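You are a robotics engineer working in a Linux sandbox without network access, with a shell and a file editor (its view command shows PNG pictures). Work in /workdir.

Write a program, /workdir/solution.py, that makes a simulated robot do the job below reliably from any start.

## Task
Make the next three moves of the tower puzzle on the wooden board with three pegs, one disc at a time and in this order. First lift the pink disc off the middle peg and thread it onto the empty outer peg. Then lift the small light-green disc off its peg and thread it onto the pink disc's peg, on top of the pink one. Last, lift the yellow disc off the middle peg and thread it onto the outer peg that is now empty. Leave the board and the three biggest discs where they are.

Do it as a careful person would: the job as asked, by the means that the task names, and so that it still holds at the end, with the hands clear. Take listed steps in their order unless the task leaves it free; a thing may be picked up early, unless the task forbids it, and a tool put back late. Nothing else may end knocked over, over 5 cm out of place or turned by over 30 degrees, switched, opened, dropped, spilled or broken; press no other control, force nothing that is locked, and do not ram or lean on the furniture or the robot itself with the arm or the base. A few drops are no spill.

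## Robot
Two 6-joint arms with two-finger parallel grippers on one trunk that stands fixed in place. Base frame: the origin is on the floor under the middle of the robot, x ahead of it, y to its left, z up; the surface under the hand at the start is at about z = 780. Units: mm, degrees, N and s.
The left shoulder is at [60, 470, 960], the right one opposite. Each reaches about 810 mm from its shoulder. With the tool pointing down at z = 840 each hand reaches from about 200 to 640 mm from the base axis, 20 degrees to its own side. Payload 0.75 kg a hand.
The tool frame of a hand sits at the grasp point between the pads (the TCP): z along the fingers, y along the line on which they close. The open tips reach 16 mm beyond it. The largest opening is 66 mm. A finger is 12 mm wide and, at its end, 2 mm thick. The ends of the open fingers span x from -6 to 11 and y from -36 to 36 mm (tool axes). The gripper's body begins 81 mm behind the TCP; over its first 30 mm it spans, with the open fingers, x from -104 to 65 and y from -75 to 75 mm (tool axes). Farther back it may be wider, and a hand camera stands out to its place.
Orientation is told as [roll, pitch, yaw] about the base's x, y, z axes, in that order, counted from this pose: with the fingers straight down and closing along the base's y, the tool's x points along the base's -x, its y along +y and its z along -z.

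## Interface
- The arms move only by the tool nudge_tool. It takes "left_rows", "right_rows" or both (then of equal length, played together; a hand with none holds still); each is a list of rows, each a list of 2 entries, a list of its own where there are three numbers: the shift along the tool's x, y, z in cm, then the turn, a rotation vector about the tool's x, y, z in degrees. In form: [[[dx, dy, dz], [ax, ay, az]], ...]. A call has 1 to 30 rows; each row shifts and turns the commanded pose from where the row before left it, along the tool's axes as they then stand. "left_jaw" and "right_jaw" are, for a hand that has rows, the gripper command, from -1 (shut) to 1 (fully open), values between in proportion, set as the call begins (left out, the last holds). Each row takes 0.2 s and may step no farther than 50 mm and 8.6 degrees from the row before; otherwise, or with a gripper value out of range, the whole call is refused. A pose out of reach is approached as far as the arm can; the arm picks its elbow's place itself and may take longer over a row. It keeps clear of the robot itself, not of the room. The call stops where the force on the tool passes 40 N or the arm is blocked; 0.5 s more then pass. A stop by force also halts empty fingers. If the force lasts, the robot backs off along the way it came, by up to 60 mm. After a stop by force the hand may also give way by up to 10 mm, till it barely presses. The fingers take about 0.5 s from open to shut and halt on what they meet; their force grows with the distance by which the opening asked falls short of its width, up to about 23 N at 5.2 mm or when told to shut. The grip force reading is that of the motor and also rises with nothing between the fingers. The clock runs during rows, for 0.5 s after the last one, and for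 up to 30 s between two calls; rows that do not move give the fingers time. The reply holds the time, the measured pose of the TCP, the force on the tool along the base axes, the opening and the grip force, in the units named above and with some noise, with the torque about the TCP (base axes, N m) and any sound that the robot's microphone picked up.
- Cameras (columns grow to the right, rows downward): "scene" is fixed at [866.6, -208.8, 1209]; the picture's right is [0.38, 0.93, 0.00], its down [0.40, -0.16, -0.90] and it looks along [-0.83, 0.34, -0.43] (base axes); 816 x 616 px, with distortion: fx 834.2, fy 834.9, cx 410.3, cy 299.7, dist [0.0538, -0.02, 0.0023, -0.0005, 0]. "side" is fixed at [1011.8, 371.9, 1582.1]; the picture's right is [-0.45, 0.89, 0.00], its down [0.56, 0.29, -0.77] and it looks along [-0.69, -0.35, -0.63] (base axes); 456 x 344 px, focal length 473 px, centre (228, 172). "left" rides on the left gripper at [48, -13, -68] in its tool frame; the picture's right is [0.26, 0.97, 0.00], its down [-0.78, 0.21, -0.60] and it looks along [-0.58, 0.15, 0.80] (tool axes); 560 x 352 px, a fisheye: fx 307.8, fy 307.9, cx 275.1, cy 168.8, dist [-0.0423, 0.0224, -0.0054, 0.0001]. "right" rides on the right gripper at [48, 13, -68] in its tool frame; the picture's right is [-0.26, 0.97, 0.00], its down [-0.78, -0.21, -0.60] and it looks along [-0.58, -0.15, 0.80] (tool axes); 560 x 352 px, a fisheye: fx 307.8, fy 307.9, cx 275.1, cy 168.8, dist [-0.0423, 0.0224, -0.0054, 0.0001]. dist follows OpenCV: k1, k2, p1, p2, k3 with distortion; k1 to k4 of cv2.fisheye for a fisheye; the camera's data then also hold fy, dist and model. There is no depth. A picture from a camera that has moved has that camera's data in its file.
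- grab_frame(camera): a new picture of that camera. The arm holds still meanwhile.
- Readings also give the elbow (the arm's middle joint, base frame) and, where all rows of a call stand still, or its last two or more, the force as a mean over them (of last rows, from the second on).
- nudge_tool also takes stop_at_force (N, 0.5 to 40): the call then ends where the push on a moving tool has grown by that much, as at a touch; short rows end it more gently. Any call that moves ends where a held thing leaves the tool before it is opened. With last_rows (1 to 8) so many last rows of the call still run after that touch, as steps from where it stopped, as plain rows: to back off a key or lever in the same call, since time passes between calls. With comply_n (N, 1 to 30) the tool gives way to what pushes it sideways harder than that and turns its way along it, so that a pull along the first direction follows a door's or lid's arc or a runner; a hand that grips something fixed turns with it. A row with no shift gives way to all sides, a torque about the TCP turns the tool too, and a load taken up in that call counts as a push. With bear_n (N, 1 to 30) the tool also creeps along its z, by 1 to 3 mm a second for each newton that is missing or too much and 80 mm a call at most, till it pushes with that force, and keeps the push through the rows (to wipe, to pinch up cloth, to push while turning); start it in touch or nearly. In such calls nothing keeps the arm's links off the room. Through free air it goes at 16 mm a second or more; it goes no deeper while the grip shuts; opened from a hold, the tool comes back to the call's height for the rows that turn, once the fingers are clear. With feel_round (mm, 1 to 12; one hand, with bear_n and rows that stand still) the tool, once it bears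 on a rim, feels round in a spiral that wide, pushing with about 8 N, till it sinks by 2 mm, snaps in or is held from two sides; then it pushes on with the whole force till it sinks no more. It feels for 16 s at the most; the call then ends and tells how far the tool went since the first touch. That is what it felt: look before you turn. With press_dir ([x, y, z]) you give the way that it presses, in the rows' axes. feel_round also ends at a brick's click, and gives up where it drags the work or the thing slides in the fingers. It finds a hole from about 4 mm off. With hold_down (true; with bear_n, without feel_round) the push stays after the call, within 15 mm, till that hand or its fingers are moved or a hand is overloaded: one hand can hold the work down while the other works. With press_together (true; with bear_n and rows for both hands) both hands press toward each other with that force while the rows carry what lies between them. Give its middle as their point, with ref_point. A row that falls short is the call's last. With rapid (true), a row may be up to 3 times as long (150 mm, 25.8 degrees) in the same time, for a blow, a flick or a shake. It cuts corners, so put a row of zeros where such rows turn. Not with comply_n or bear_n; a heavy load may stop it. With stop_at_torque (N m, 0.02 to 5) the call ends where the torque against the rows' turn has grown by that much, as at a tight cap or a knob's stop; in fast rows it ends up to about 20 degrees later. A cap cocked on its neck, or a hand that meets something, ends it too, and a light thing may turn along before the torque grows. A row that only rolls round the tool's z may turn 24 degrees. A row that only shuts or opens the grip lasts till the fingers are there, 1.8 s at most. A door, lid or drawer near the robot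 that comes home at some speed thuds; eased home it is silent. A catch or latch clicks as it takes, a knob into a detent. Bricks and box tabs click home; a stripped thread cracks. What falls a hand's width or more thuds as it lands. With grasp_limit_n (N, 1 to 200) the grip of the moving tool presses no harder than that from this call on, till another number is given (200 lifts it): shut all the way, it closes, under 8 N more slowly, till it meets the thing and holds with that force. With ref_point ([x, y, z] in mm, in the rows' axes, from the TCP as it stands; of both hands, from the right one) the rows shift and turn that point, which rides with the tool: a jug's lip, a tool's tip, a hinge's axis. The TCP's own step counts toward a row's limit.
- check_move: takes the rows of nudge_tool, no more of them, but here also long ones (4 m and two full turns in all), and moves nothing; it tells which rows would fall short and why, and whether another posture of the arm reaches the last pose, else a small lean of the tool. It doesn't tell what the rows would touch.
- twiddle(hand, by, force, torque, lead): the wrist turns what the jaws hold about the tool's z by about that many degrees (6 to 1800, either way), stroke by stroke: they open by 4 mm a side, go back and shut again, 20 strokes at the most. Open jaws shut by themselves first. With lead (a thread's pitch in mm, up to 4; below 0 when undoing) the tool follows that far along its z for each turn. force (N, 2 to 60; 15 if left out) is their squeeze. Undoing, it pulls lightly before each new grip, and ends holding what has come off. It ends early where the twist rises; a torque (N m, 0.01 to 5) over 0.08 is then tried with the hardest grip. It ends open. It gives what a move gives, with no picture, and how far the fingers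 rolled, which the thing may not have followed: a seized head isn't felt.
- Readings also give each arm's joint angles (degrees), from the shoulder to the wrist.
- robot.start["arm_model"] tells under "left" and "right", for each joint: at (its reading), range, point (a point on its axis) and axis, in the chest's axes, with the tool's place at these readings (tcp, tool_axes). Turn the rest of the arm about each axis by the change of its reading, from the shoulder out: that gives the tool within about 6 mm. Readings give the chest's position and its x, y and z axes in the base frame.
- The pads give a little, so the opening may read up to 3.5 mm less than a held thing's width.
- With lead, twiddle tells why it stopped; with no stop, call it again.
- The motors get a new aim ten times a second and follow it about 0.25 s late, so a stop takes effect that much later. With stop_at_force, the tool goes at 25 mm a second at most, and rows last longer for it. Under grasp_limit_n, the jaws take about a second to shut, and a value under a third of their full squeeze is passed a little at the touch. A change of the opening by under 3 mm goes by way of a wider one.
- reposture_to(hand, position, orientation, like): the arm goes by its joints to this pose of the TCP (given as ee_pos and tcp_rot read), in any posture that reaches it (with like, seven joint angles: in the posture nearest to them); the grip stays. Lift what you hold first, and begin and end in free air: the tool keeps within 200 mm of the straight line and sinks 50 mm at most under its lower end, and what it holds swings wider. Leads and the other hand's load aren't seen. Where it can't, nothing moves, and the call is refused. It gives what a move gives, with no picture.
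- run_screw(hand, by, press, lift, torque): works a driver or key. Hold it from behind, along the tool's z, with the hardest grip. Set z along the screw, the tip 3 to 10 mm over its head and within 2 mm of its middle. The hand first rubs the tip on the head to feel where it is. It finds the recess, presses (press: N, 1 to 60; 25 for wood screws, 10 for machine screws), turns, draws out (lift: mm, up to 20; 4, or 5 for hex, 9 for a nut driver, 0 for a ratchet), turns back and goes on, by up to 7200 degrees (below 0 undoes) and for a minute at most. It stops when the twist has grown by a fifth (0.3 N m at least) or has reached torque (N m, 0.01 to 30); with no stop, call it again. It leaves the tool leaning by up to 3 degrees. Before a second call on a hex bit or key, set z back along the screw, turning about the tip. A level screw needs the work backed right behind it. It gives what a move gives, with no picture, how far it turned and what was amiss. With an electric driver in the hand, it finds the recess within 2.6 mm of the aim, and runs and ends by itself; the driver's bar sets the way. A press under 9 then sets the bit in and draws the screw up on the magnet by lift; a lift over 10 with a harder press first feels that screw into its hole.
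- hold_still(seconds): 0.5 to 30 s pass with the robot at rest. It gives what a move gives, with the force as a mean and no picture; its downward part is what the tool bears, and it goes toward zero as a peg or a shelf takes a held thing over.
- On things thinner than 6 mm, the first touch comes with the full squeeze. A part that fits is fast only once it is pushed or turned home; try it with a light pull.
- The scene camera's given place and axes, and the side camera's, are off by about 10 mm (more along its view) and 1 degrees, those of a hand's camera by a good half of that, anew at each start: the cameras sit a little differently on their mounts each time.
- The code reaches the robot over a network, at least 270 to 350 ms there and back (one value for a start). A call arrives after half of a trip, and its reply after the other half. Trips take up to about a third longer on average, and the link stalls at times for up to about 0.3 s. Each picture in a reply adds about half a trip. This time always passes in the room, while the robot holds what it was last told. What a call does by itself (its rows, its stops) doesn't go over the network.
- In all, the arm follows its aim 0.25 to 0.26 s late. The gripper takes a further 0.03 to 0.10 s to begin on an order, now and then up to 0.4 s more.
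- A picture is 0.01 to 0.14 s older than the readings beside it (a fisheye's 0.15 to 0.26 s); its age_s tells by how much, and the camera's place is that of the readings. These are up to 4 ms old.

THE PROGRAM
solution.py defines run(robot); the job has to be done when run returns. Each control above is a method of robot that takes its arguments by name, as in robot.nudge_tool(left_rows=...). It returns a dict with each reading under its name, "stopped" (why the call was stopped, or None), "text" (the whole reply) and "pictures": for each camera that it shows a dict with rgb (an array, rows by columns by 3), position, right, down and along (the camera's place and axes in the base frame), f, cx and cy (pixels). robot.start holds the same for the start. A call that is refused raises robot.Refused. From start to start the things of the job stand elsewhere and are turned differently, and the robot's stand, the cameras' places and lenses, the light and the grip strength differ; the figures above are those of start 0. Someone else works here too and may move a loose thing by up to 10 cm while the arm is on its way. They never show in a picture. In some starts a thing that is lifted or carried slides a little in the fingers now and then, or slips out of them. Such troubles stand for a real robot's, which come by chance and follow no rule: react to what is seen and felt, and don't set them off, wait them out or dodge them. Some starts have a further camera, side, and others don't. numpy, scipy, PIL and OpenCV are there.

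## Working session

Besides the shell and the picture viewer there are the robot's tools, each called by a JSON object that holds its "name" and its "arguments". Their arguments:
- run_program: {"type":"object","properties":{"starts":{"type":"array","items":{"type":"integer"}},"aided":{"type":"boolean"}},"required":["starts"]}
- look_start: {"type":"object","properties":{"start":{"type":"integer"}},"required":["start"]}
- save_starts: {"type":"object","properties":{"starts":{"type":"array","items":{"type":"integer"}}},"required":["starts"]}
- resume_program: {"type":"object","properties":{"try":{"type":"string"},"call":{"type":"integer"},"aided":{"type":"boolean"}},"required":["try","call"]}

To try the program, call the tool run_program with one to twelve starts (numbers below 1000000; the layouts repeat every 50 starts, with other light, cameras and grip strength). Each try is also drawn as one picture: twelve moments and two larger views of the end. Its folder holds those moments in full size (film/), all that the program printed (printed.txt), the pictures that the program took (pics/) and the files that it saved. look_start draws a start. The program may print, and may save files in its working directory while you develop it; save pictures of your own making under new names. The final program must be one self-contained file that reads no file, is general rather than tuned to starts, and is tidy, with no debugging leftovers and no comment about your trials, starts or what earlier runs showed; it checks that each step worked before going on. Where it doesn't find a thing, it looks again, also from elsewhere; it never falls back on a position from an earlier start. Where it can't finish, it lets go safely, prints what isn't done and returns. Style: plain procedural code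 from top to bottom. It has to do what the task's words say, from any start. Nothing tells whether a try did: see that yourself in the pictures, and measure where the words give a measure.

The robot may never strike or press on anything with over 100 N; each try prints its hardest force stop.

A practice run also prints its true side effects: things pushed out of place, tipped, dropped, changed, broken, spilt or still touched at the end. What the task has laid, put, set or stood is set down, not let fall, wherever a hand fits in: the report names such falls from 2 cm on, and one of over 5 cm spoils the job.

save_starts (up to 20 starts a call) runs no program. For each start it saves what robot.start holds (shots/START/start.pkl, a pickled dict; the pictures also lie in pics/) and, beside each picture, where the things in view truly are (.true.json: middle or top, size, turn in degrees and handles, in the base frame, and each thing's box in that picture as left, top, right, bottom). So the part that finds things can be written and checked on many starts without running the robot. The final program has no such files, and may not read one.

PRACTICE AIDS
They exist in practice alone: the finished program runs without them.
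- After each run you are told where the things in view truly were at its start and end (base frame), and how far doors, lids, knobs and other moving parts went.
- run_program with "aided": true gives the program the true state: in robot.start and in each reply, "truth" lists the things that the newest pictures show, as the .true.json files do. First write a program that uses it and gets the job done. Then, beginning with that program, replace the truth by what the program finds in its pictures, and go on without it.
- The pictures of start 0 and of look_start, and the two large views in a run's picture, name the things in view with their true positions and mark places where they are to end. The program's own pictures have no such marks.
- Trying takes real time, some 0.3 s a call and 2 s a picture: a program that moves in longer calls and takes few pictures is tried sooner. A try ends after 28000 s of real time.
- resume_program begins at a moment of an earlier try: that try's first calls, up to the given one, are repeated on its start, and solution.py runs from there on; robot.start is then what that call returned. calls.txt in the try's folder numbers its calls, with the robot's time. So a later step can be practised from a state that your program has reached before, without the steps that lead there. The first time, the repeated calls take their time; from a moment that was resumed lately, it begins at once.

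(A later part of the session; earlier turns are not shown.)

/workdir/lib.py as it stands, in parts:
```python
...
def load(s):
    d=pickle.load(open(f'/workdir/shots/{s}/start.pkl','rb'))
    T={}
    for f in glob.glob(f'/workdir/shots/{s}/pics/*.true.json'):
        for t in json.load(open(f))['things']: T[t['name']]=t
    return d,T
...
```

View /workdir/dbg/z.png

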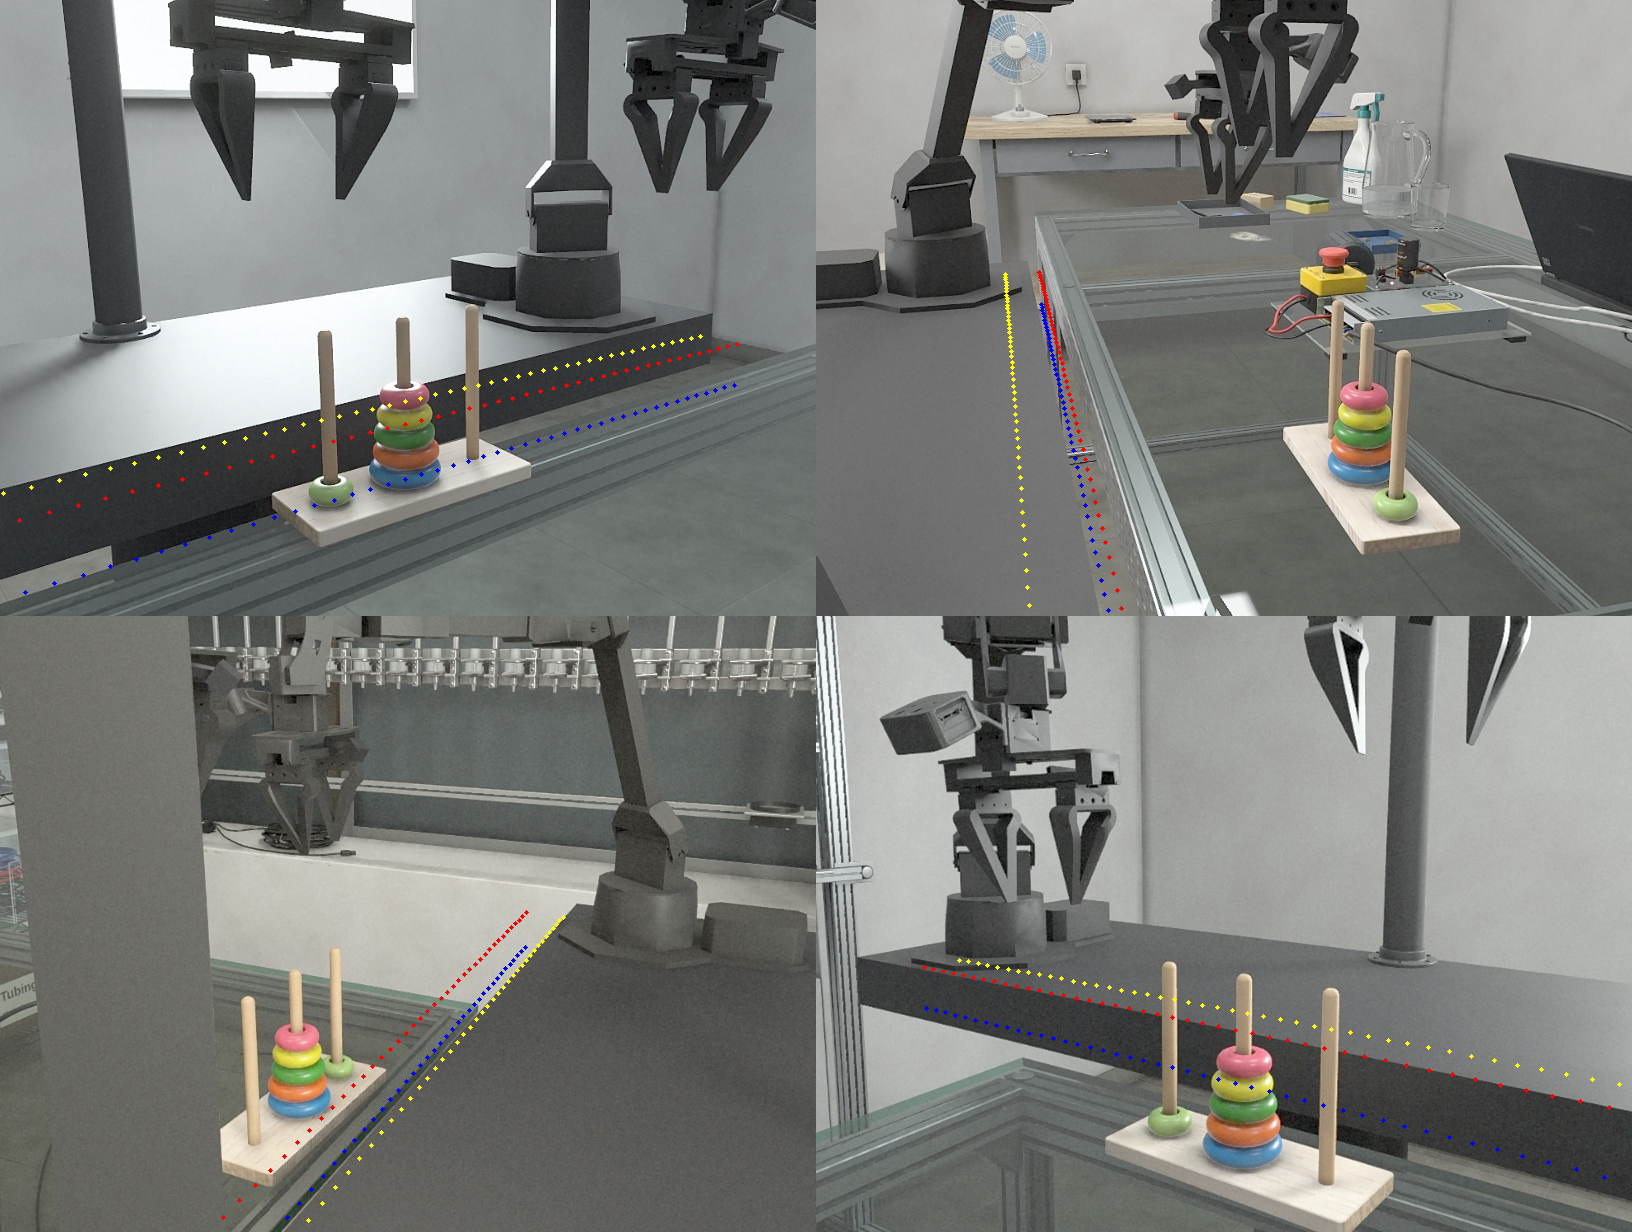

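```bash
cd /workdir; python3 - <<'E'
from lib import *
for s in range(50):
    d,T=load(s); print(s,d['left_tcp_rot'],d['right_tcp_rot'],d['left_grip_width'], d['left_joint angles'], d['right_joint angles'], round(d['pictures']['right']['f']), d['pictures']['right']['rgb'].shape[:2], d['pictures']['scene']['rgb'].shape[:2], round(d['pictures']['scene']['f'])) if s%3==0 else None
E
cat > solution.py <<'E'
import numpy as np, pickle, time
from scipy.spatial.transform import Rotation as Rot
R0=np.diag([-1.,1,-1])
def rmat(rpy): return Rot.from_euler('xyz',rpy,degrees=True).as_matrix()@R0
LOG=[]
def run(robot):
    st=robot.start
    T={t['name']:t for t in st['truth']} if isinstance(st['truth'],list) else st['truth']
    print(type(st['truth']), list(T))
    cmd={h:(np.array(st[h+'_ee_pos']),rmat(st[h+'_tcp_rot'])) for h in('left','right')}
    def go(h,p,R,step=30,extra=0,**kw):
        p0,Ra=cmd[h]; p=np.array(p,float)
        rv=Rot.from_matrix(Ra.T@R).as_rotvec()
        n=int(max(1,np.ceil(np.linalg.norm(p-p0)/step),np.ceil(np.degrees(np.linalg.norm(rv))/7)))
        rows=[]
        for i in range(n):
            Ri=Ra@Rot.from_rotvec(rv*i/n).as_matrix()
            rows.append([(Ri.T@(p-p0)/n/10).tolist(),np.degrees(rv/n).tolist()])
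        rows+=[[[0,0,0],[0,0,0]]]*extra
        t=time.time()
        r=robot.nudge_tool(**{h+'_rows':rows},**kw)
        cmd[h]=(p,R)
        e=np.array(r[h+'_ee_pos'])-p
        er=np.degrees(Rot.from_matrix(rmat(r[h+'_tcp_rot'])@R.T).as_rotvec())
        print(h,'cmd',p.round(1),'err',e.round(1),er.round(1),'F',r[h+'_force'],'q',r[h+'_joint angles'],r['stopped'],list(r.get('pictures',{})),'clock',r['clock'],'rt %.1f'%(time.time()-t))
        LOG.append((h,p,R,{k:v for k,v in r.items() if k!='pictures'}))
        return r
    b=np.array(T['wooden peg board']['centre'])
    r=go('left',[380,300,1030],rmat([0,0,0]))
    print(r['text']); print(r.keys())
    R=rmat([0,-40,0])
    go('right',[b[0]-110,b[1],1000],R)
    go('right',[b[0]-110,b[1],900],R)
    r=robot.grab_frame(camera='right'); print(r.keys()); print(r['text'])
    robot.grab_frame(camera='scene')
    go('right',[b[0]-60,b[1],860],R)
    robot.grab_frame(camera='right')
    for z in [860,862,864,866,868,870,875,880,890,900,920,940,950,948,946,944,942,940,930,920,900,860,840]:
        go('right',[b[0]-60,b[1],z],R)
    for y in [1,2,3,4,5,6,8,10,8,6,4,2,0,-2,-4]:
        go('right',[b[0]-60,b[1]+y,840],R)
    robot.grab_frame(camera='right');robot.grab_frame(camera='scene')
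    go('right',[b[0]-60,b[1],840],R,extra=3,right_jaw=-1)
    robot.grab_frame(camera='right')
    c=robot.check_move(right_rows=[[[0,0,-20],[0,0,0]]]); print(c['text'], c.keys())
    pickle.dump(LOG,open('log.pkl','wb'))
E
```

```text
0 [0.6, 0.4, -0.1] [-0.7, 0.4, 0.1] 66.0 [50.8, 10.8, 0.0, 82.1, -0.1, 87.7, 50.6] [52.6, 20.0, 0.0, 67.6, -0.1, 93.2, 52.5] 308 (352, 560) (616, 816) 834
3 [0.2, 0.6, 0.0] [-0.7, 0.3, 0.1] 66.0 [29.8, -1.8, 0.0, 98.4, 0.1, 84.0, 29.7] [62.7, 31.5, 0.0, 47.9, 0.0, 101.4, 62.6] 308 (352, 560) (616, 816) 834
6 [0.6, 0.5, -0.1] [-0.6, 0.3, 0.1] 65.9 [54.2, 27.8, 0.0, 58.2, 0.1, 94.8, 54.1] [49.5, 2.4, 0.0, 80.6, -0.1, 97.7, 49.4] 308 (352, 560) (616, 816) 834
9 [0.7, 0.6, -0.1] [-0.1, 0.6, 0.1] 66.1 [56.8, 43.1, 0.0, 33.0, 0.2, 104.8, 56.7] [16.3, 14.1, 0.0, 81.5, 0.1, 85.0, 16.1] 308 (352, 560) (616, 816) 834
12 [0.6, 0.6, -0.1] [-0.5, 0.3, 0.1] 65.9 [55.0, 33.0, 0.0, 46.7, 0.1, 101.2, 54.9] [49.9, 5.1, 0.0, 80.1, -0.1, 95.4, 49.7] 308 (352, 560) (616, 816) 834
15 [0.6, 0.4, -0.1] [-0.4, 0.5, 0.2] 66.0 [52.2, 19.2, 0.0, 79.6, 0.0, 81.9, 52.1] [41.7, 11.8, 0.0, 79.8, 0.1, 89.0, 41.4] 308 (352, 560) (616, 816) 834
18 [0.4, 0.4, -0.1] [-0.7, 0.5, 0.1] 66.0 [49.6, 2.7, 0.0, 81.7, 0.1, 96.2, 49.4] [52.6, 20.4, 0.0, 66.5, 0.0, 94.0, 52.5] 308 (352, 560) (616, 816) 834
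21 [0.8, 0.5, -0.1] [-0.2, 0.5, 0.1] 65.9 [58.0, 48.4, 0.0, 29.9, 0.0, 102.6, 57.8] [10.9, -6.1, 0.0, 97.1, -0.1, 89.7, 10.8] 308 (352, 560) (616, 816) 834
24 [0.5, 0.5, -0.1] [-0.6, 0.3, 0.0] 66.0 [43.9, 20.7, 0.0, 77.4, 0.0, 82.7, 43.8] [50.5, 9.2, 0.0, 74.4, -0.1, 97.1, 50.4] 308 (352, 560) (616, 816) 834
27 [0.8, 0.5, -0.2] [-0.3, 0.4, 0.0] 66.0 [58.1, 49.6, 0.0, 27.6, 0.0, 103.8, 57.9] [27.5, -4.7, 0.0, 98.0, -0.1, 87.2, 27.4] 308 (352, 560) (616, 816) 834
30 [0.8, 0.5, -0.1] [-0.1, 0.4, 0.1] 66.0 [56.8, 40.1, 0.0, 45.2, 0.0, 95.7, 56.6] [11.7, -11.4, 0.0, 99.8, 0.0, 92.0, 11.6] 308 (352, 560) (616, 816) 834
33 [0.8, 0.5, -0.1] [-0.3, 0.4, 0.1] 65.9 [56.7, 40.2, 0.0, 45.1, 0.0, 95.6, 56.6] [32.7, -5.6, 0.0, 100.3, 0.0, 85.8, 32.6] 308 (352, 560) (616, 816) 834
36 [0.9, 0.5, -0.1] [-0.3, 0.4, 0.1] 66.0 [65.6, 46.8, 0.0, 33.0, 0.1, 101.2, 65.5] [17.1, -8.1, 0.0, 91.9, -0.2, 96.7, 16.9] 308 (352, 560) (616, 816) 834
39 [0.7, 0.5, -0.1] [-0.4, 0.4, 0.0] 66.0 [57.0, 43.9, 0.0, 32.4, 0.1, 104.5, 56.9] [38.1, -2.8, 0.0, 87.6, 0.0, 95.8, 38.0] 308 (352, 560) (616, 816) 830
42 [0.5, 0.5, 0.0] [-0.5, 0.4, 0.0] 65.9 [41.2, 9.9, 0.0, 79.6, 0.0, 91.1, 41.2] [52.7, 20.4, 0.0, 67.9, 0.0, 92.3, 52.6] 308 (352, 560) (616, 816) 832
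45 [0.5, 0.5, 0.0] [-0.6, 0.5, 0.1] 66.0 [44.8, 23.7, 0.0, 72.8, 0.0, 84.3, 44.7] [53.0, 22.2, 0.0, 68.9, 0.0, 89.8, 52.9] 308 (352, 560) (616, 816) 834
48 [0.6, 0.5, 0.0] [-0.5, 0.5, 0.1] 65.9 [52.5, 19.9, 0.0, 72.5, 0.1, 88.4, 52.5] [40.8, 8.2, 0.0, 82.9, 0.0, 89.6, 40.7] 308 (352, 560) (616, 816) 834
```

{"name": "run_program", "arguments": {"starts": [0], "aided": true}}

```text
start 0: the program ran to its end; ended at 52 s after 50 calls; force stops 0; side effects: none; picture: runs/004_start0/film.png
truly, at the start (base frame, mm): pink disc middle [421.0, 12.0, 861.0], turned -22.0 degrees; left peg top [424.0, 80.0, 792.0], turned -92.0 degrees; small green disc middle [418.0, -56.0, 800.0], turned -90.0 degrees; yellow disc middle [422.0, 11.0, 846.0], turned -39.0 degrees; right peg top [418.0, -56.0, 792.0], turned -92.0 degrees; large green disc middle [421.0, 12.0, 831.0], turned -56.0 degrees; orange disc middle [422.0, 12.0, 815.0], turned -73.0 degrees; blue disc middle [421.0, 11.0, 800.0], turned -90.0 degrees; wooden peg board middle [421.0, 12.0, 852.0], turned -92.0 degrees; terminal cover middle [553.0, 317.0, 816.0], turned to -0.0 degrees (shut 0.0, open 85.0); mains cord middle [673.0, -21.0, 783.0]; power unit middle [623.0, 364.0, 818.0], turned -90.0 degrees
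truly, at the end (base frame, mm): pink disc middle [421.0, 12.0, 861.0], turned -22.0 degrees; left peg top [424.0, 80.0, 792.0], turned -92.0 degrees; small green disc middle [418.0, -56.0, 800.0], turned -90.0 degrees; yellow disc middle [422.0, 11.0, 846.0], turned -39.0 degrees; right peg top [418.0, -56.0, 792.0], turned -92.0 degrees; large green disc middle [421.0, 12.0, 831.0], turned -56.0 degrees; orange disc middle [422.0, 12.0, 815.0], turned -73.0 degrees; blue disc middle [421.0, 11.0, 800.0], turned -90.0 degrees; wooden peg board middle [421.0, 12.0, 852.0], turned -92.0 degrees; terminal cover middle [553.0, 317.0, 816.0], turned to -0.0 degrees (shut 0.0, open 85.0); red stop button middle [581.0, 423.0, 869.0], slid to 0.0 (shut 0.0, open 4.0); mains cord middle [673.0, -21.0, 783.0]; power unit middle [623.0, 364.0, 818.0], turned -90.0 degrees; black capacitor middle [685.0, 408.0, 863.0], turned -90.0 degrees; servo plug middle [660.0, 531.0, 821.0], turned -8.0 degrees
truly, parts that move: terminal cover turns from 0 (shut) to 85 (open) degrees: -0 at the start, -0 to -0 on the way, -0 at the end; red stop button slides from 0 (shut) to 4 (open) mm: 0 at the start, 0 to 0 on the way, 0 at the end
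0, 75.0, -46.8, 56.5, 95.7] None [] clock 34.2 rt 1.2
right cmd [361.  14. 840.] err [ 0.8 -0.2  4.7] [ 0.3 -0.3 -0.2] F [-5.6, -16.7, 1.9] q [70.4, 43.1, 0.0, 75.0, -46.8, 56.5, 95.7] None [] clock 35.3 rt 0.9
right cmd [361.  15. 840.] err [ 0.8 -1.3  2.7] [ 0.2 -0.3 -0.3] F [-7.4, -20.9, 2.6] q [70.4, 43.4, 0.0, 74.9, -46.8, 56.5, 95.7] None [] clock 36.3 rt 0.9
right cmd [361.  16. 840.] err [ 1.3 -1.4  3.4] [ 0.2 -0.4 -0.3] F [-6.2, -20.6, 2.2] q [70.4, 43.6, 0.0, 74.4, -46.8, 56.7, 95.6] None [] clock 37.4 rt 0.8
right cmd [361.  17. 840.] err [ 1.8 -1.2  3. ] [ 0.2 -0.4 -0.3] F [-6.5, -22.0, 2.2] q [70.4, 43.8, 0.0, 74.1, -46.8, 56.8, 95.4] None [] clock 38.4 rt 0.8
right cmd [361.  18. 840.] err [ 1.8 -1.9  3.3] [ 0.2 -0.3 -0.3] F [-6.7, -20.2, 1.8] q [70.4, 43.8, 0.0, 73.9, -46.7, 56.9, 95.3] None [] clock 39.5 rt 1.3
right cmd [361.  20. 840.] err [ 1.6 -1.8  3.7] [ 0.2 -0.3 -0.3] F [-6.1, -20.6, 1.4] q [70.5, 44.2, 0.0, 73.1, -46.5, 57.2, 95.1] None [] clock 40.5 rt 0.8
right cmd [361.  22. 840.] err [ 1.6 -1.1  3.8] [ 0.2 -0.3 -0.3] F [-6.6, -21.7, 2.3] q [70.5, 44.6, 0.0, 72.3, -46.3, 57.5, 94.8] None [] clock 41.5 rt 0.8
right cmd [361.  20. 840.] err [1.6 1.2 3.8] [ 0.2 -0.3 -0.3] F [0.2, 0.7, 4.0] q [70.5, 44.6, 0.0, 72.2, -46.3, 57.6, 94.8] None [] clock 42.5 rt 0.8
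right cmd [361.  18. 840.] err [0.9 1.6 1. ] [ 0.2 -0.2 -0.3] F [2.9, 10.4, 2.0] q [70.5, 44.6, 0.0, 72.7, -46.3, 57.3, 95.0] None [] clock 43.6 rt 0.8
right cmd [361.  16. 840.] err [ 0.1  1.5 -2.1] [-0.2  0.  -0.2] F [4.2, 12.7, 0.8] q [70.5, 44.6, 0.0, 73.4, -46.4, 57.1, 95.2] None [] clock 44.6 rt 1.4
right cmd [361.  14. 840.] err [-0.7  0.9 -5.6] [-0.6  0.1 -0.1] F [4.0, 16.0, -0.4] q [70.5, 44.6, 0.0, 74.1, -46.6, 56.8, 95.4] None [] clock 45.6 rt 0.8
right cmd [361.  12. 840.] err [-0.4  0.6 -7.8] [-0.8  0.1 -0.1] F [4.8, 17.2, -2.6] q [70.4, 44.6, 0.0, 74.6, -46.7, 56.6, 95.5] None [] clock 46.7 rt 0.9
right cmd [361.  10. 840.] err [ -1.5  -0.6 -12.2] [-1.3  0.3 -0.1] F [6.3, 20.7, -5.1] q [70.4, 44.6, 0.0, 75.5, -47.0, 56.2, 95.9] None [] clock 47.7 rt 0.9
right cmd [361.   8. 840.] err [ -1.   -0.2 -13.7] [-1.4  0.3 -0.2] F [7.3, 20.6, -5.6] q [70.3, 44.6, 0.0, 75.8, -47.1, 56.0, 96.0] None [] clock 48.8 rt 0.9
right cmd [361.  12. 840.] err [ -0.5  -3.6 -11.9] [-1.4  0.4 -0.1] F [-2.9, -8.6, -4.3] q [70.3, 44.5, 0.0, 75.6, -46.9, 56.2, 95.6] None [] clock 51.4 rt 1.8
every row is in reach dict_keys(['stopped', 'text', 'every row is in reach', 'truth', 'pictures'])
```

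```bash
cd /workdir; ls runs/004_start0 runs/004_start0/pics; cut -c1-220 runs/004_start0/printed.txt | head -70; head -5 runs/004_start0/calls.txt
```

```text
runs/004_start0:
calls.txt
film
film.png
log.pkl
pics
printed.txt
solution.py

runs/004_start0/pics:
000_left.json
000_left.png
000_right.json
000_right.png
000_scene.json
000_scene.png
000_side.json
000_side.png
005_right.json
005_right.png
006_scene.json
006_scene.png
008_right.json
008_right.png
055_right.json
055_right.png
056_scene.json
056_scene.png
058_right.json
058_right.png
<class 'list'> ['pink disc', 'left peg', 'small green disc', 'yellow disc', 'right peg', 'large green disc', 'orange disc', 'blue disc', 'wooden peg board', 'terminal cover', 'mains cord', 'power unit']
left cmd [ 380.  300. 1030.] err [ 0.9 -2.1 -6.2] [0.2 1.  0.1] F [14.1, -9.7, 5.2] q [28.1, 2.0, 0.0, 94.6, 0.3, 84.5, 28.1] None [] clock 1.9 rt 2.4
clock: 1.9
left_ee_pos: [380.9, 297.9, 1023.8]
left_tcp_rot: [0.2, 1.0, 0.1]
left_force: [14.1, -9.7, 5.2]
left_ft_torque: [0.11, 0.37, 0.06]
left_grip_width: 66.0
left_gripper_force: 0.0
left_joint angles: [28.1, 2.0, 0.0, 94.6, 0.3, 84.5, 28.1]
left_elbow: [122.1, 437.1, 1258.1]
right_ee_pos: [337.7, -107.8, 1034.1]
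right_tcp_rot: [-0.5, 0.2, 0.1]
right_force: [5.3, 6.0, 3.0]
right_ft_torque: [0.03, 0.08, -0.04]
right_grip_width: 66.0
right_gripper_force: 0.1
right_joint angles: [52.6, 20.0, 0.0, 67.7, -0.1, 92.9, 52.5]
right_elbow: [156.1, -343.9, 1222.0]
left joints allow a turn about the tool's z of: [200.0, -140.0]
chest position: [0.1, -0.0, 959.9]
chest axes: [[1.0, 0.0, 0.0], [0.0, 1.0, 0.0], [0.0, 0.0, 1.0]]
dict_keys(['stopped', 'text', 'clock', 'left_ee_pos', 'left_tcp_rot', 'left_force', 'left_ft_torque', 'left_grip_width', 'left_gripper_force', 'left_joint angles', 'left_elbow', 'right_ee_pos', 'right_tcp_rot', 'right_fo
right cmd [ 311.   12. 1000.] err [-0.1 -2.2  2. ] [-0.1 -0.2 -0.1] F [-4.6, -22.1, -3.7] q [75.7, 29.1, 0.0, 68.3, -40.3, 75.3, 83.8] None [] clock 4.2 rt 2.3
right cmd [311.  12. 900.] err [1.  1.5 7.6] [ 0.8 -0.4 -0.4] F [0.9, 4.6, 5.4] q [75.7, 34.7, 0.0, 77.3, -44.1, 64.0, 95.1] None [] clock 5.9 rt 1.3
dict_keys(['stopped', 'text', 'taken', 'truth', 'pictures'])
taken
right cmd [361.  12. 860.] err [-1.7 -1.3  3.6] [-0.1 -0.1 -0.5] F [-7.6, -18.5, 1.7] q [70.5, 40.9, 0.0, 75.1, -45.5, 58.4, 93.7] None [] clock 8.3 rt 1.3
right cmd [361.  12. 860.] err [-1.2 -0.8  3.6] [-0.  -0.1 -0.4] F [-6.8, -17.2, 2.6] q [70.4, 41.0, 0.0, 74.9, -45.6, 58.3, 93.7] None [] clock 9.8 rt 1.0
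right cmd [361.  12. 862.] err [-1.1 -0.6  1.7] [-0.  -0.1 -0.3] F [-6.5, -12.0, 2.0] q [70.4, 41.0, 0.0, 74.9, -45.6, 58.3, 93.6] None [] clock 10.8 rt 0.8
right cmd [361.  12. 864.] err [-0.9 -0.5 -0.2] [-0.2 -0.1 -0.1] F [-5.5, -14.7, -0.8] q [70.4, 41.0, 0.0, 74.8, -45.6, 58.3, 93.3] None [] clock 11.9 rt 0.8
right cmd [361.  12. 866.] err [-0.6 -0.4 -1.8] [-0.3 -0.2  0. ] F [-7.1, -15.8, -0.4] q [70.4, 41.0, 0.0, 74.8, -45.6, 58.5, 93.1] None [] clock 12.9 rt 1.3
right cmd [361.  12. 868.] err [-0.6 -0.9 -3.6] [-0.5 -0.1 -0.1] F [-5.2, -14.1, -2.3] q [70.4, 41.0, 0.0, 74.7, -45.5, 58.7, 92.9] None [] clock 13.9 rt 0.8
right cmd [361.  12. 870.] err [-0.5 -0.9 -5.4] [-0.5 -0.1 -0.1] F [-3.3, -11.3, -2.3] q [70.4, 41.0, 0.0, 74.6, -45.4, 58.8, 92.8] None [] clock 15.0 rt 0.8
right cmd [361.  12. 875.] err [ -0.8  -2.2 -10.1] [-1.2  0.1 -0.1] F [-3.6, -10.7, -4.5] q [70.4, 41.0, 0.0, 74.5, -45.1, 59.2, 92.1] None [] clock 16.1 rt 1.4
right cmd [361.  12. 880.] err [ -1.1  -2.9 -13.9] [-1.5  0.3 -0.1] F [-2.0, -7.5, -6.3] q [70.4, 41.0, 0.0, 74.3, -44.8, 59.7, 91.6] None [] clock 17.1 rt 0.8
right cmd [361.  12. 890.] err [ -1.3  -3.4 -19.8] [-2.1  0.5 -0. ] F [-1.8, -4.2, -9.0] q [70.4, 40.7, 0.0, 73.7, -44.3, 60.7, 90.5] None [] clock 18.2 rt 1.4
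right cmd [361.  12. 900.] err [ -1.2  -3.5 -19.9] [-2.1  0.5 -0.1] F [-1.7, -3.6, -8.3] q [70.4, 39.9, 0.0, 73.3, -43.8, 61.6, 89.5] None [] clock 19.3 rt 1.1
right cmd [361.  12. 920.] err [ -0.8  -2.7 -19.7] [-2.   0.4 -0.1] F [-1.5, -2.4, -9.4] q [70.4, 38.4, 0.0, 71.8, -42.8, 63.7, 87.2] None [] clock 20.3 rt 0.9
right cmd [361.  12. 940.] err [ -0.6  -2.6 -18.7] [-2.   0.4  0. ] F [-1.0, -2.9, -8.2] q [70.4, 37.1, 0.0, 70.1, -41.8, 66.0, 85.0] None [] clock 21.3 rt 1.0
right cmd [361.  12. 950.] err [ -0.4  -1.8 -19.7] [-2.   0.4 -0.2] F [0.0, -3.6, -8.5] q [70.4, 36.7, 0.0, 68.9, -41.4, 67.2, 83.9] None [] clock 22.4 rt 0.9
right cmd [361.  12. 948.] err [ -0.3  -1.6 -17.2] [-1.9  0.4 -0.2] F [2.1, 7.1, -5.5] q [70.4, 36.7, 0.0, 68.8, -41.3, 67.3, 83.9] None [] clock 23.5 rt 1.4
right cmd [361.  12. 946.] err [ -0.2  -1.2 -14.8] [-1.8  0.4 -0.2] F [2.8, 9.9, -3.1] q [70.4, 36.6, 0.0, 68.8, -41.3, 67.2, 84.0] None [] clock 24.6 rt 0.8
right cmd [361.  12. 944.] err [ -0.1  -0.7 -12.3] [-1.5  0.4 -0.2] F [2.9, 8.9, -2.7] q [70.4, 36.6, 0.0, 68.8, -41.3, 67.0, 84.2] None [] clock 25.6 rt 0.9
right cmd [361.  12. 942.] err [ -0.2   0.4 -10. ] [-1.1  0.3 -0.3] F [6.2, 18.3, -0.2] q [70.4, 36.6, 0.0, 68.8, -41.4, 66.7, 84.5] None [] clock 26.7 rt 0.8
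right cmd [361.  12. 940.] err [-0.1  1.3 -8. ] [-0.8  0.2 -0.2] F [6.4, 20.0, 0.7] q [70.4, 36.6, 0.0, 68.9, -41.4, 66.4, 84.6] None [] clock 27.7 rt 1.2
right cmd [361.  12. 930.] err [ 0.3  1.3 -1.4] [-0.2  0.  -0.2] F [5.3, 13.0, 2.4] q [70.4, 36.6, 0.0, 69.7, -41.9, 65.4, 85.7] None [] clock 28.8 rt 1.6
right cmd [361.  12. 920.] err [0.5 2.3 5.2] [ 0.5 -0.2 -0.1] F [3.4, 7.6, 5.0] q [70.4, 36.6, 0.0, 70.4, -42.3, 64.3, 86.8] None [] clock 29.8 rt 1.3
right cmd [361.  12. 900.] err [0.7 2.7 8.4] [ 0.7 -0.3 -0.2] F [2.8, 5.1, 5.6] q [70.4, 37.6, 0.0, 71.9, -43.3, 62.2, 89.0] None [] clock 30.9 rt 1.1
right cmd [361.  12. 860.] err [0.6 2.2 9. ] [ 0.8 -0.4 -0.3] F [1.4, 5.4, 5.1] q [70.4, 40.8, 0.0, 74.3, -45.6, 58.3, 93.5] None [] clock 32.1 rt 0.9
right cmd [361.  12. 840.] err [0.9 2.4 8.6] [ 0.7 -0.4 -0.3] F [1.7, 5.7, 4.8] q [70.4, 42.7, 0.0, 74.9, -46.8, 56.5, 95.7] None [] clock 33.2 rt 0.8
right cmd [361.  13. 840.] err [0.7 0.9 6.3] [ 0.5 -0.4 -0.2] F [-2.2, -6.1, 3.7] q [70.4, 42.9, 0.0, 75.0, -46.8, 56.5, 95.7] None [] clock 34.2 rt 1.2
right cmd [361.  14. 840.] err [ 0.8 -0.2  4.7] [ 0.3 -0.3 -0.2] F [-5.6, -16.7, 1.9] q [70.4, 43.1, 0.0, 75.0, -46.8, 56.5, 95.7] None [] clock 35.3 rt 0.9
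right cmd [361.  15. 840.] err [ 0.8 -1.3  2.7] [ 0.2 -0.3 -0.3] F [-7.4, -20.9, 2.6] q [70.4, 43.4, 0.0, 74.9, -46.8, 56.5, 95.7] None [] clock 36.3 rt 0.9
right cmd [361.  16. 840.] err [ 1.3 -1.4  3.4] [ 0.2 -0.4 -0.3] F [-6.2, -20.6, 2.2] q [70.4, 43.6, 0.0, 74.4, -46.8, 56.7, 95.6] None [] clock 37.4 rt 0.8
right cmd [361.  17. 840.] err [ 1.8 -1.2  3. ] [ 0.2 -0.4 -0.3] F [-6.5, -22.0, 2.2] q [70.4, 43.8, 0.0, 74.1, -46.8, 56.8, 95.4] None [] clock 38.4 rt 0.8
right cmd [361.  18. 840.] err [ 1.8 -1.9  3.3] [ 0.2 -0.3 -0.3] F [-6.7, -20.2, 1.8] q [70.4, 43.8, 0.0, 73.9, -46.7, 56.9, 95.3] None [] clock 39.5 rt 1.3
right cmd [361.  20. 840.] err [ 1.6 -1.8  3.7] [ 0.2 -0.3 -0.3] F [-6.1, -20.6, 1.4] q [70.5, 44.2, 0.0, 73.1, -46.5, 57.2, 95.1] None [] clock 40.5 rt 0.8
right cmd [361.  22. 840.] err [ 1.6 -1.1  3.8] [ 0.2 -0.3 -0.3] F [-6.6, -21.7, 2.3] q [70.5, 44.6, 0.0, 72.3, -46.3, 57.5, 94.8] None [] clock 41.5 rt 0.8
right cmd [361.  20. 840.] err [1.6 1.2 3.8] [ 0.2 -0.3 -0.3] F [0.2, 0.7, 4.0] q [70.5, 44.6, 0.0, 72.2, -46.3, 57.6, 94.8] None [] clock 42.5 rt 0.8
right cmd [361.  18. 840.] err [0.9 1.6 1. ] [ 0.2 -0.2 -0.3] F [2.9, 10.4, 2.0] q [70.5, 44.6, 0.0, 72.7, -46.3, 57.3, 95.0] None [] clock 43.6 rt 0.8
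right cmd [361.  16. 840.] err [ 0.1  1.5 -2.1] [-0.2  0.  -0.2] F [4.2, 12.7, 0.8] q [70.5, 44.6, 0.0, 73.4, -46.4, 57.1, 95.2] None [] clock 44.6 rt 1.4
right cmd [361.  14. 840.] err [-0.7  0.9 -5.6] [-0.6  0.1 -0.1] F [4.0, 16.0, -0.4] q [70.5, 44.6, 0.0, 74.1, -46.6, 56.8, 95.4] None [] clock 45.6 rt 0.8
right cmd [361.  12. 840.] err [-0.4  0.6 -7.8] [-0.8  0.1 -0.1] F [4.8, 17.2, -2.6] q [70.4, 44.6, 0.0, 74.6, -46.7, 56.6, 95.5] None [] clock 46.7 rt 0.9
right cmd [361.  10. 840.] err [ -1.5  -0.6 -12.2] [-1.3  0.3 -0.1] F [6.3, 20.7, -5.1] q [70.4, 44.6, 0.0, 75.5, -47.0, 56.2, 95.9] None [] clock 47.7 rt 0.9
right cmd [361.   8. 840.] err [ -1.   -0.2 -13.7] [-1.4  0.3 -0.2] F [7.3, 20.6, -5.6] q [70.3, 44.6, 0.0, 75.8, -47.1, 56.0, 96.0] None [] clock 48.8 rt 0.9
right cmd [361.  12. 840.] err [ -0.5  -3.6 -11.9] [-1.4  0.4 -0.1] F [-2.9, -8.6, -4.3] q [70.3, 44.5, 0.0, 75.6, -46.9, 56.2, 95.6] None [] clock 51.4 rt 1.8
every row is in reach dict_keys(['stopped', 'text', 'every row is in reach', 'truth', 'pictures'])
1 1.9 s nudge_tool
2 4.2 s nudge_tool
3 5.9 s nudge_tool
4 6.2 s grab_frame
5 6.7 s grab_frame
```

View /workdir/runs/004_start0/film.png

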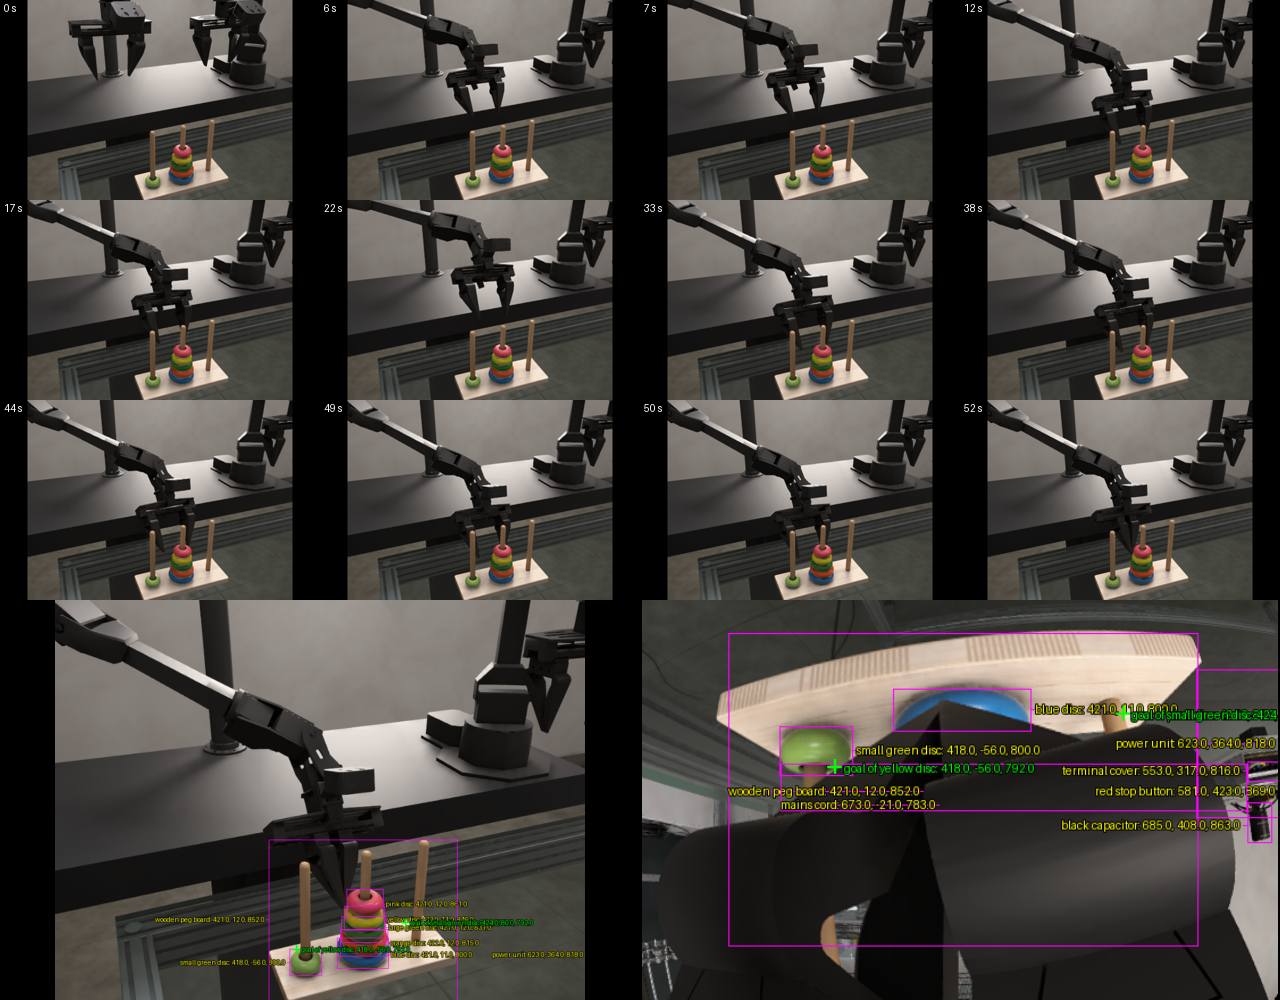

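```bash
cd /workdir; cat > mont.py <<'E'
import sys, cv2, numpy as np
# usage: mont.py out ncols width files...
out,n,w=sys.argv[1],int(sys.argv[2]),int(sys.argv[3]); ims=[]
for f in sys.argv[4:]:
    im=cv2.imread(f); im=cv2.resize(im,(w,int(im.shape[0]*w/im.shape[1])),interpolation=cv2.INTER_AREA if w<im.shape[1] else cv2.INTER_CUBIC)
    cv2.putText(im,f.split('/')[-1][:-4],(5,18),0,0.55,(0,255,255),1); ims.append(im)
h=max(i.shape[0] for i in ims); ims=[np.pad(i,((0,h-i.shape[0]),(0,0),(0,0))) for i in ims]
while len(ims)%n: ims.append(ims[0]*0)
cv2.imwrite(out,np.vstack([np.hstack(ims[i:i+n]) for i in range(0,len(ims),n)]))
E
p=runs/004_start0/pics; python3 mont.py dbg/z.png 2 800 $p/005_right.png $p/008_right.png $p/055_right.png $p/058_right.png; cat $p/008_right.json
```

```text
{"position": [279.8, 24.1, 885.0], "right": [0.2017, 0.9656, 0.1645], "down": [0.2075, -0.2063, 0.9562], "along": [0.9572, -0.1587, -0.242], "f": 307.8, "cx": 275.1, "cy": 168.8, "fy": 307.9, "dist": [-0.0423, 0.0224, -0.0054, 0.0001], "model": "fisheye", "age_s": 0.167}
```

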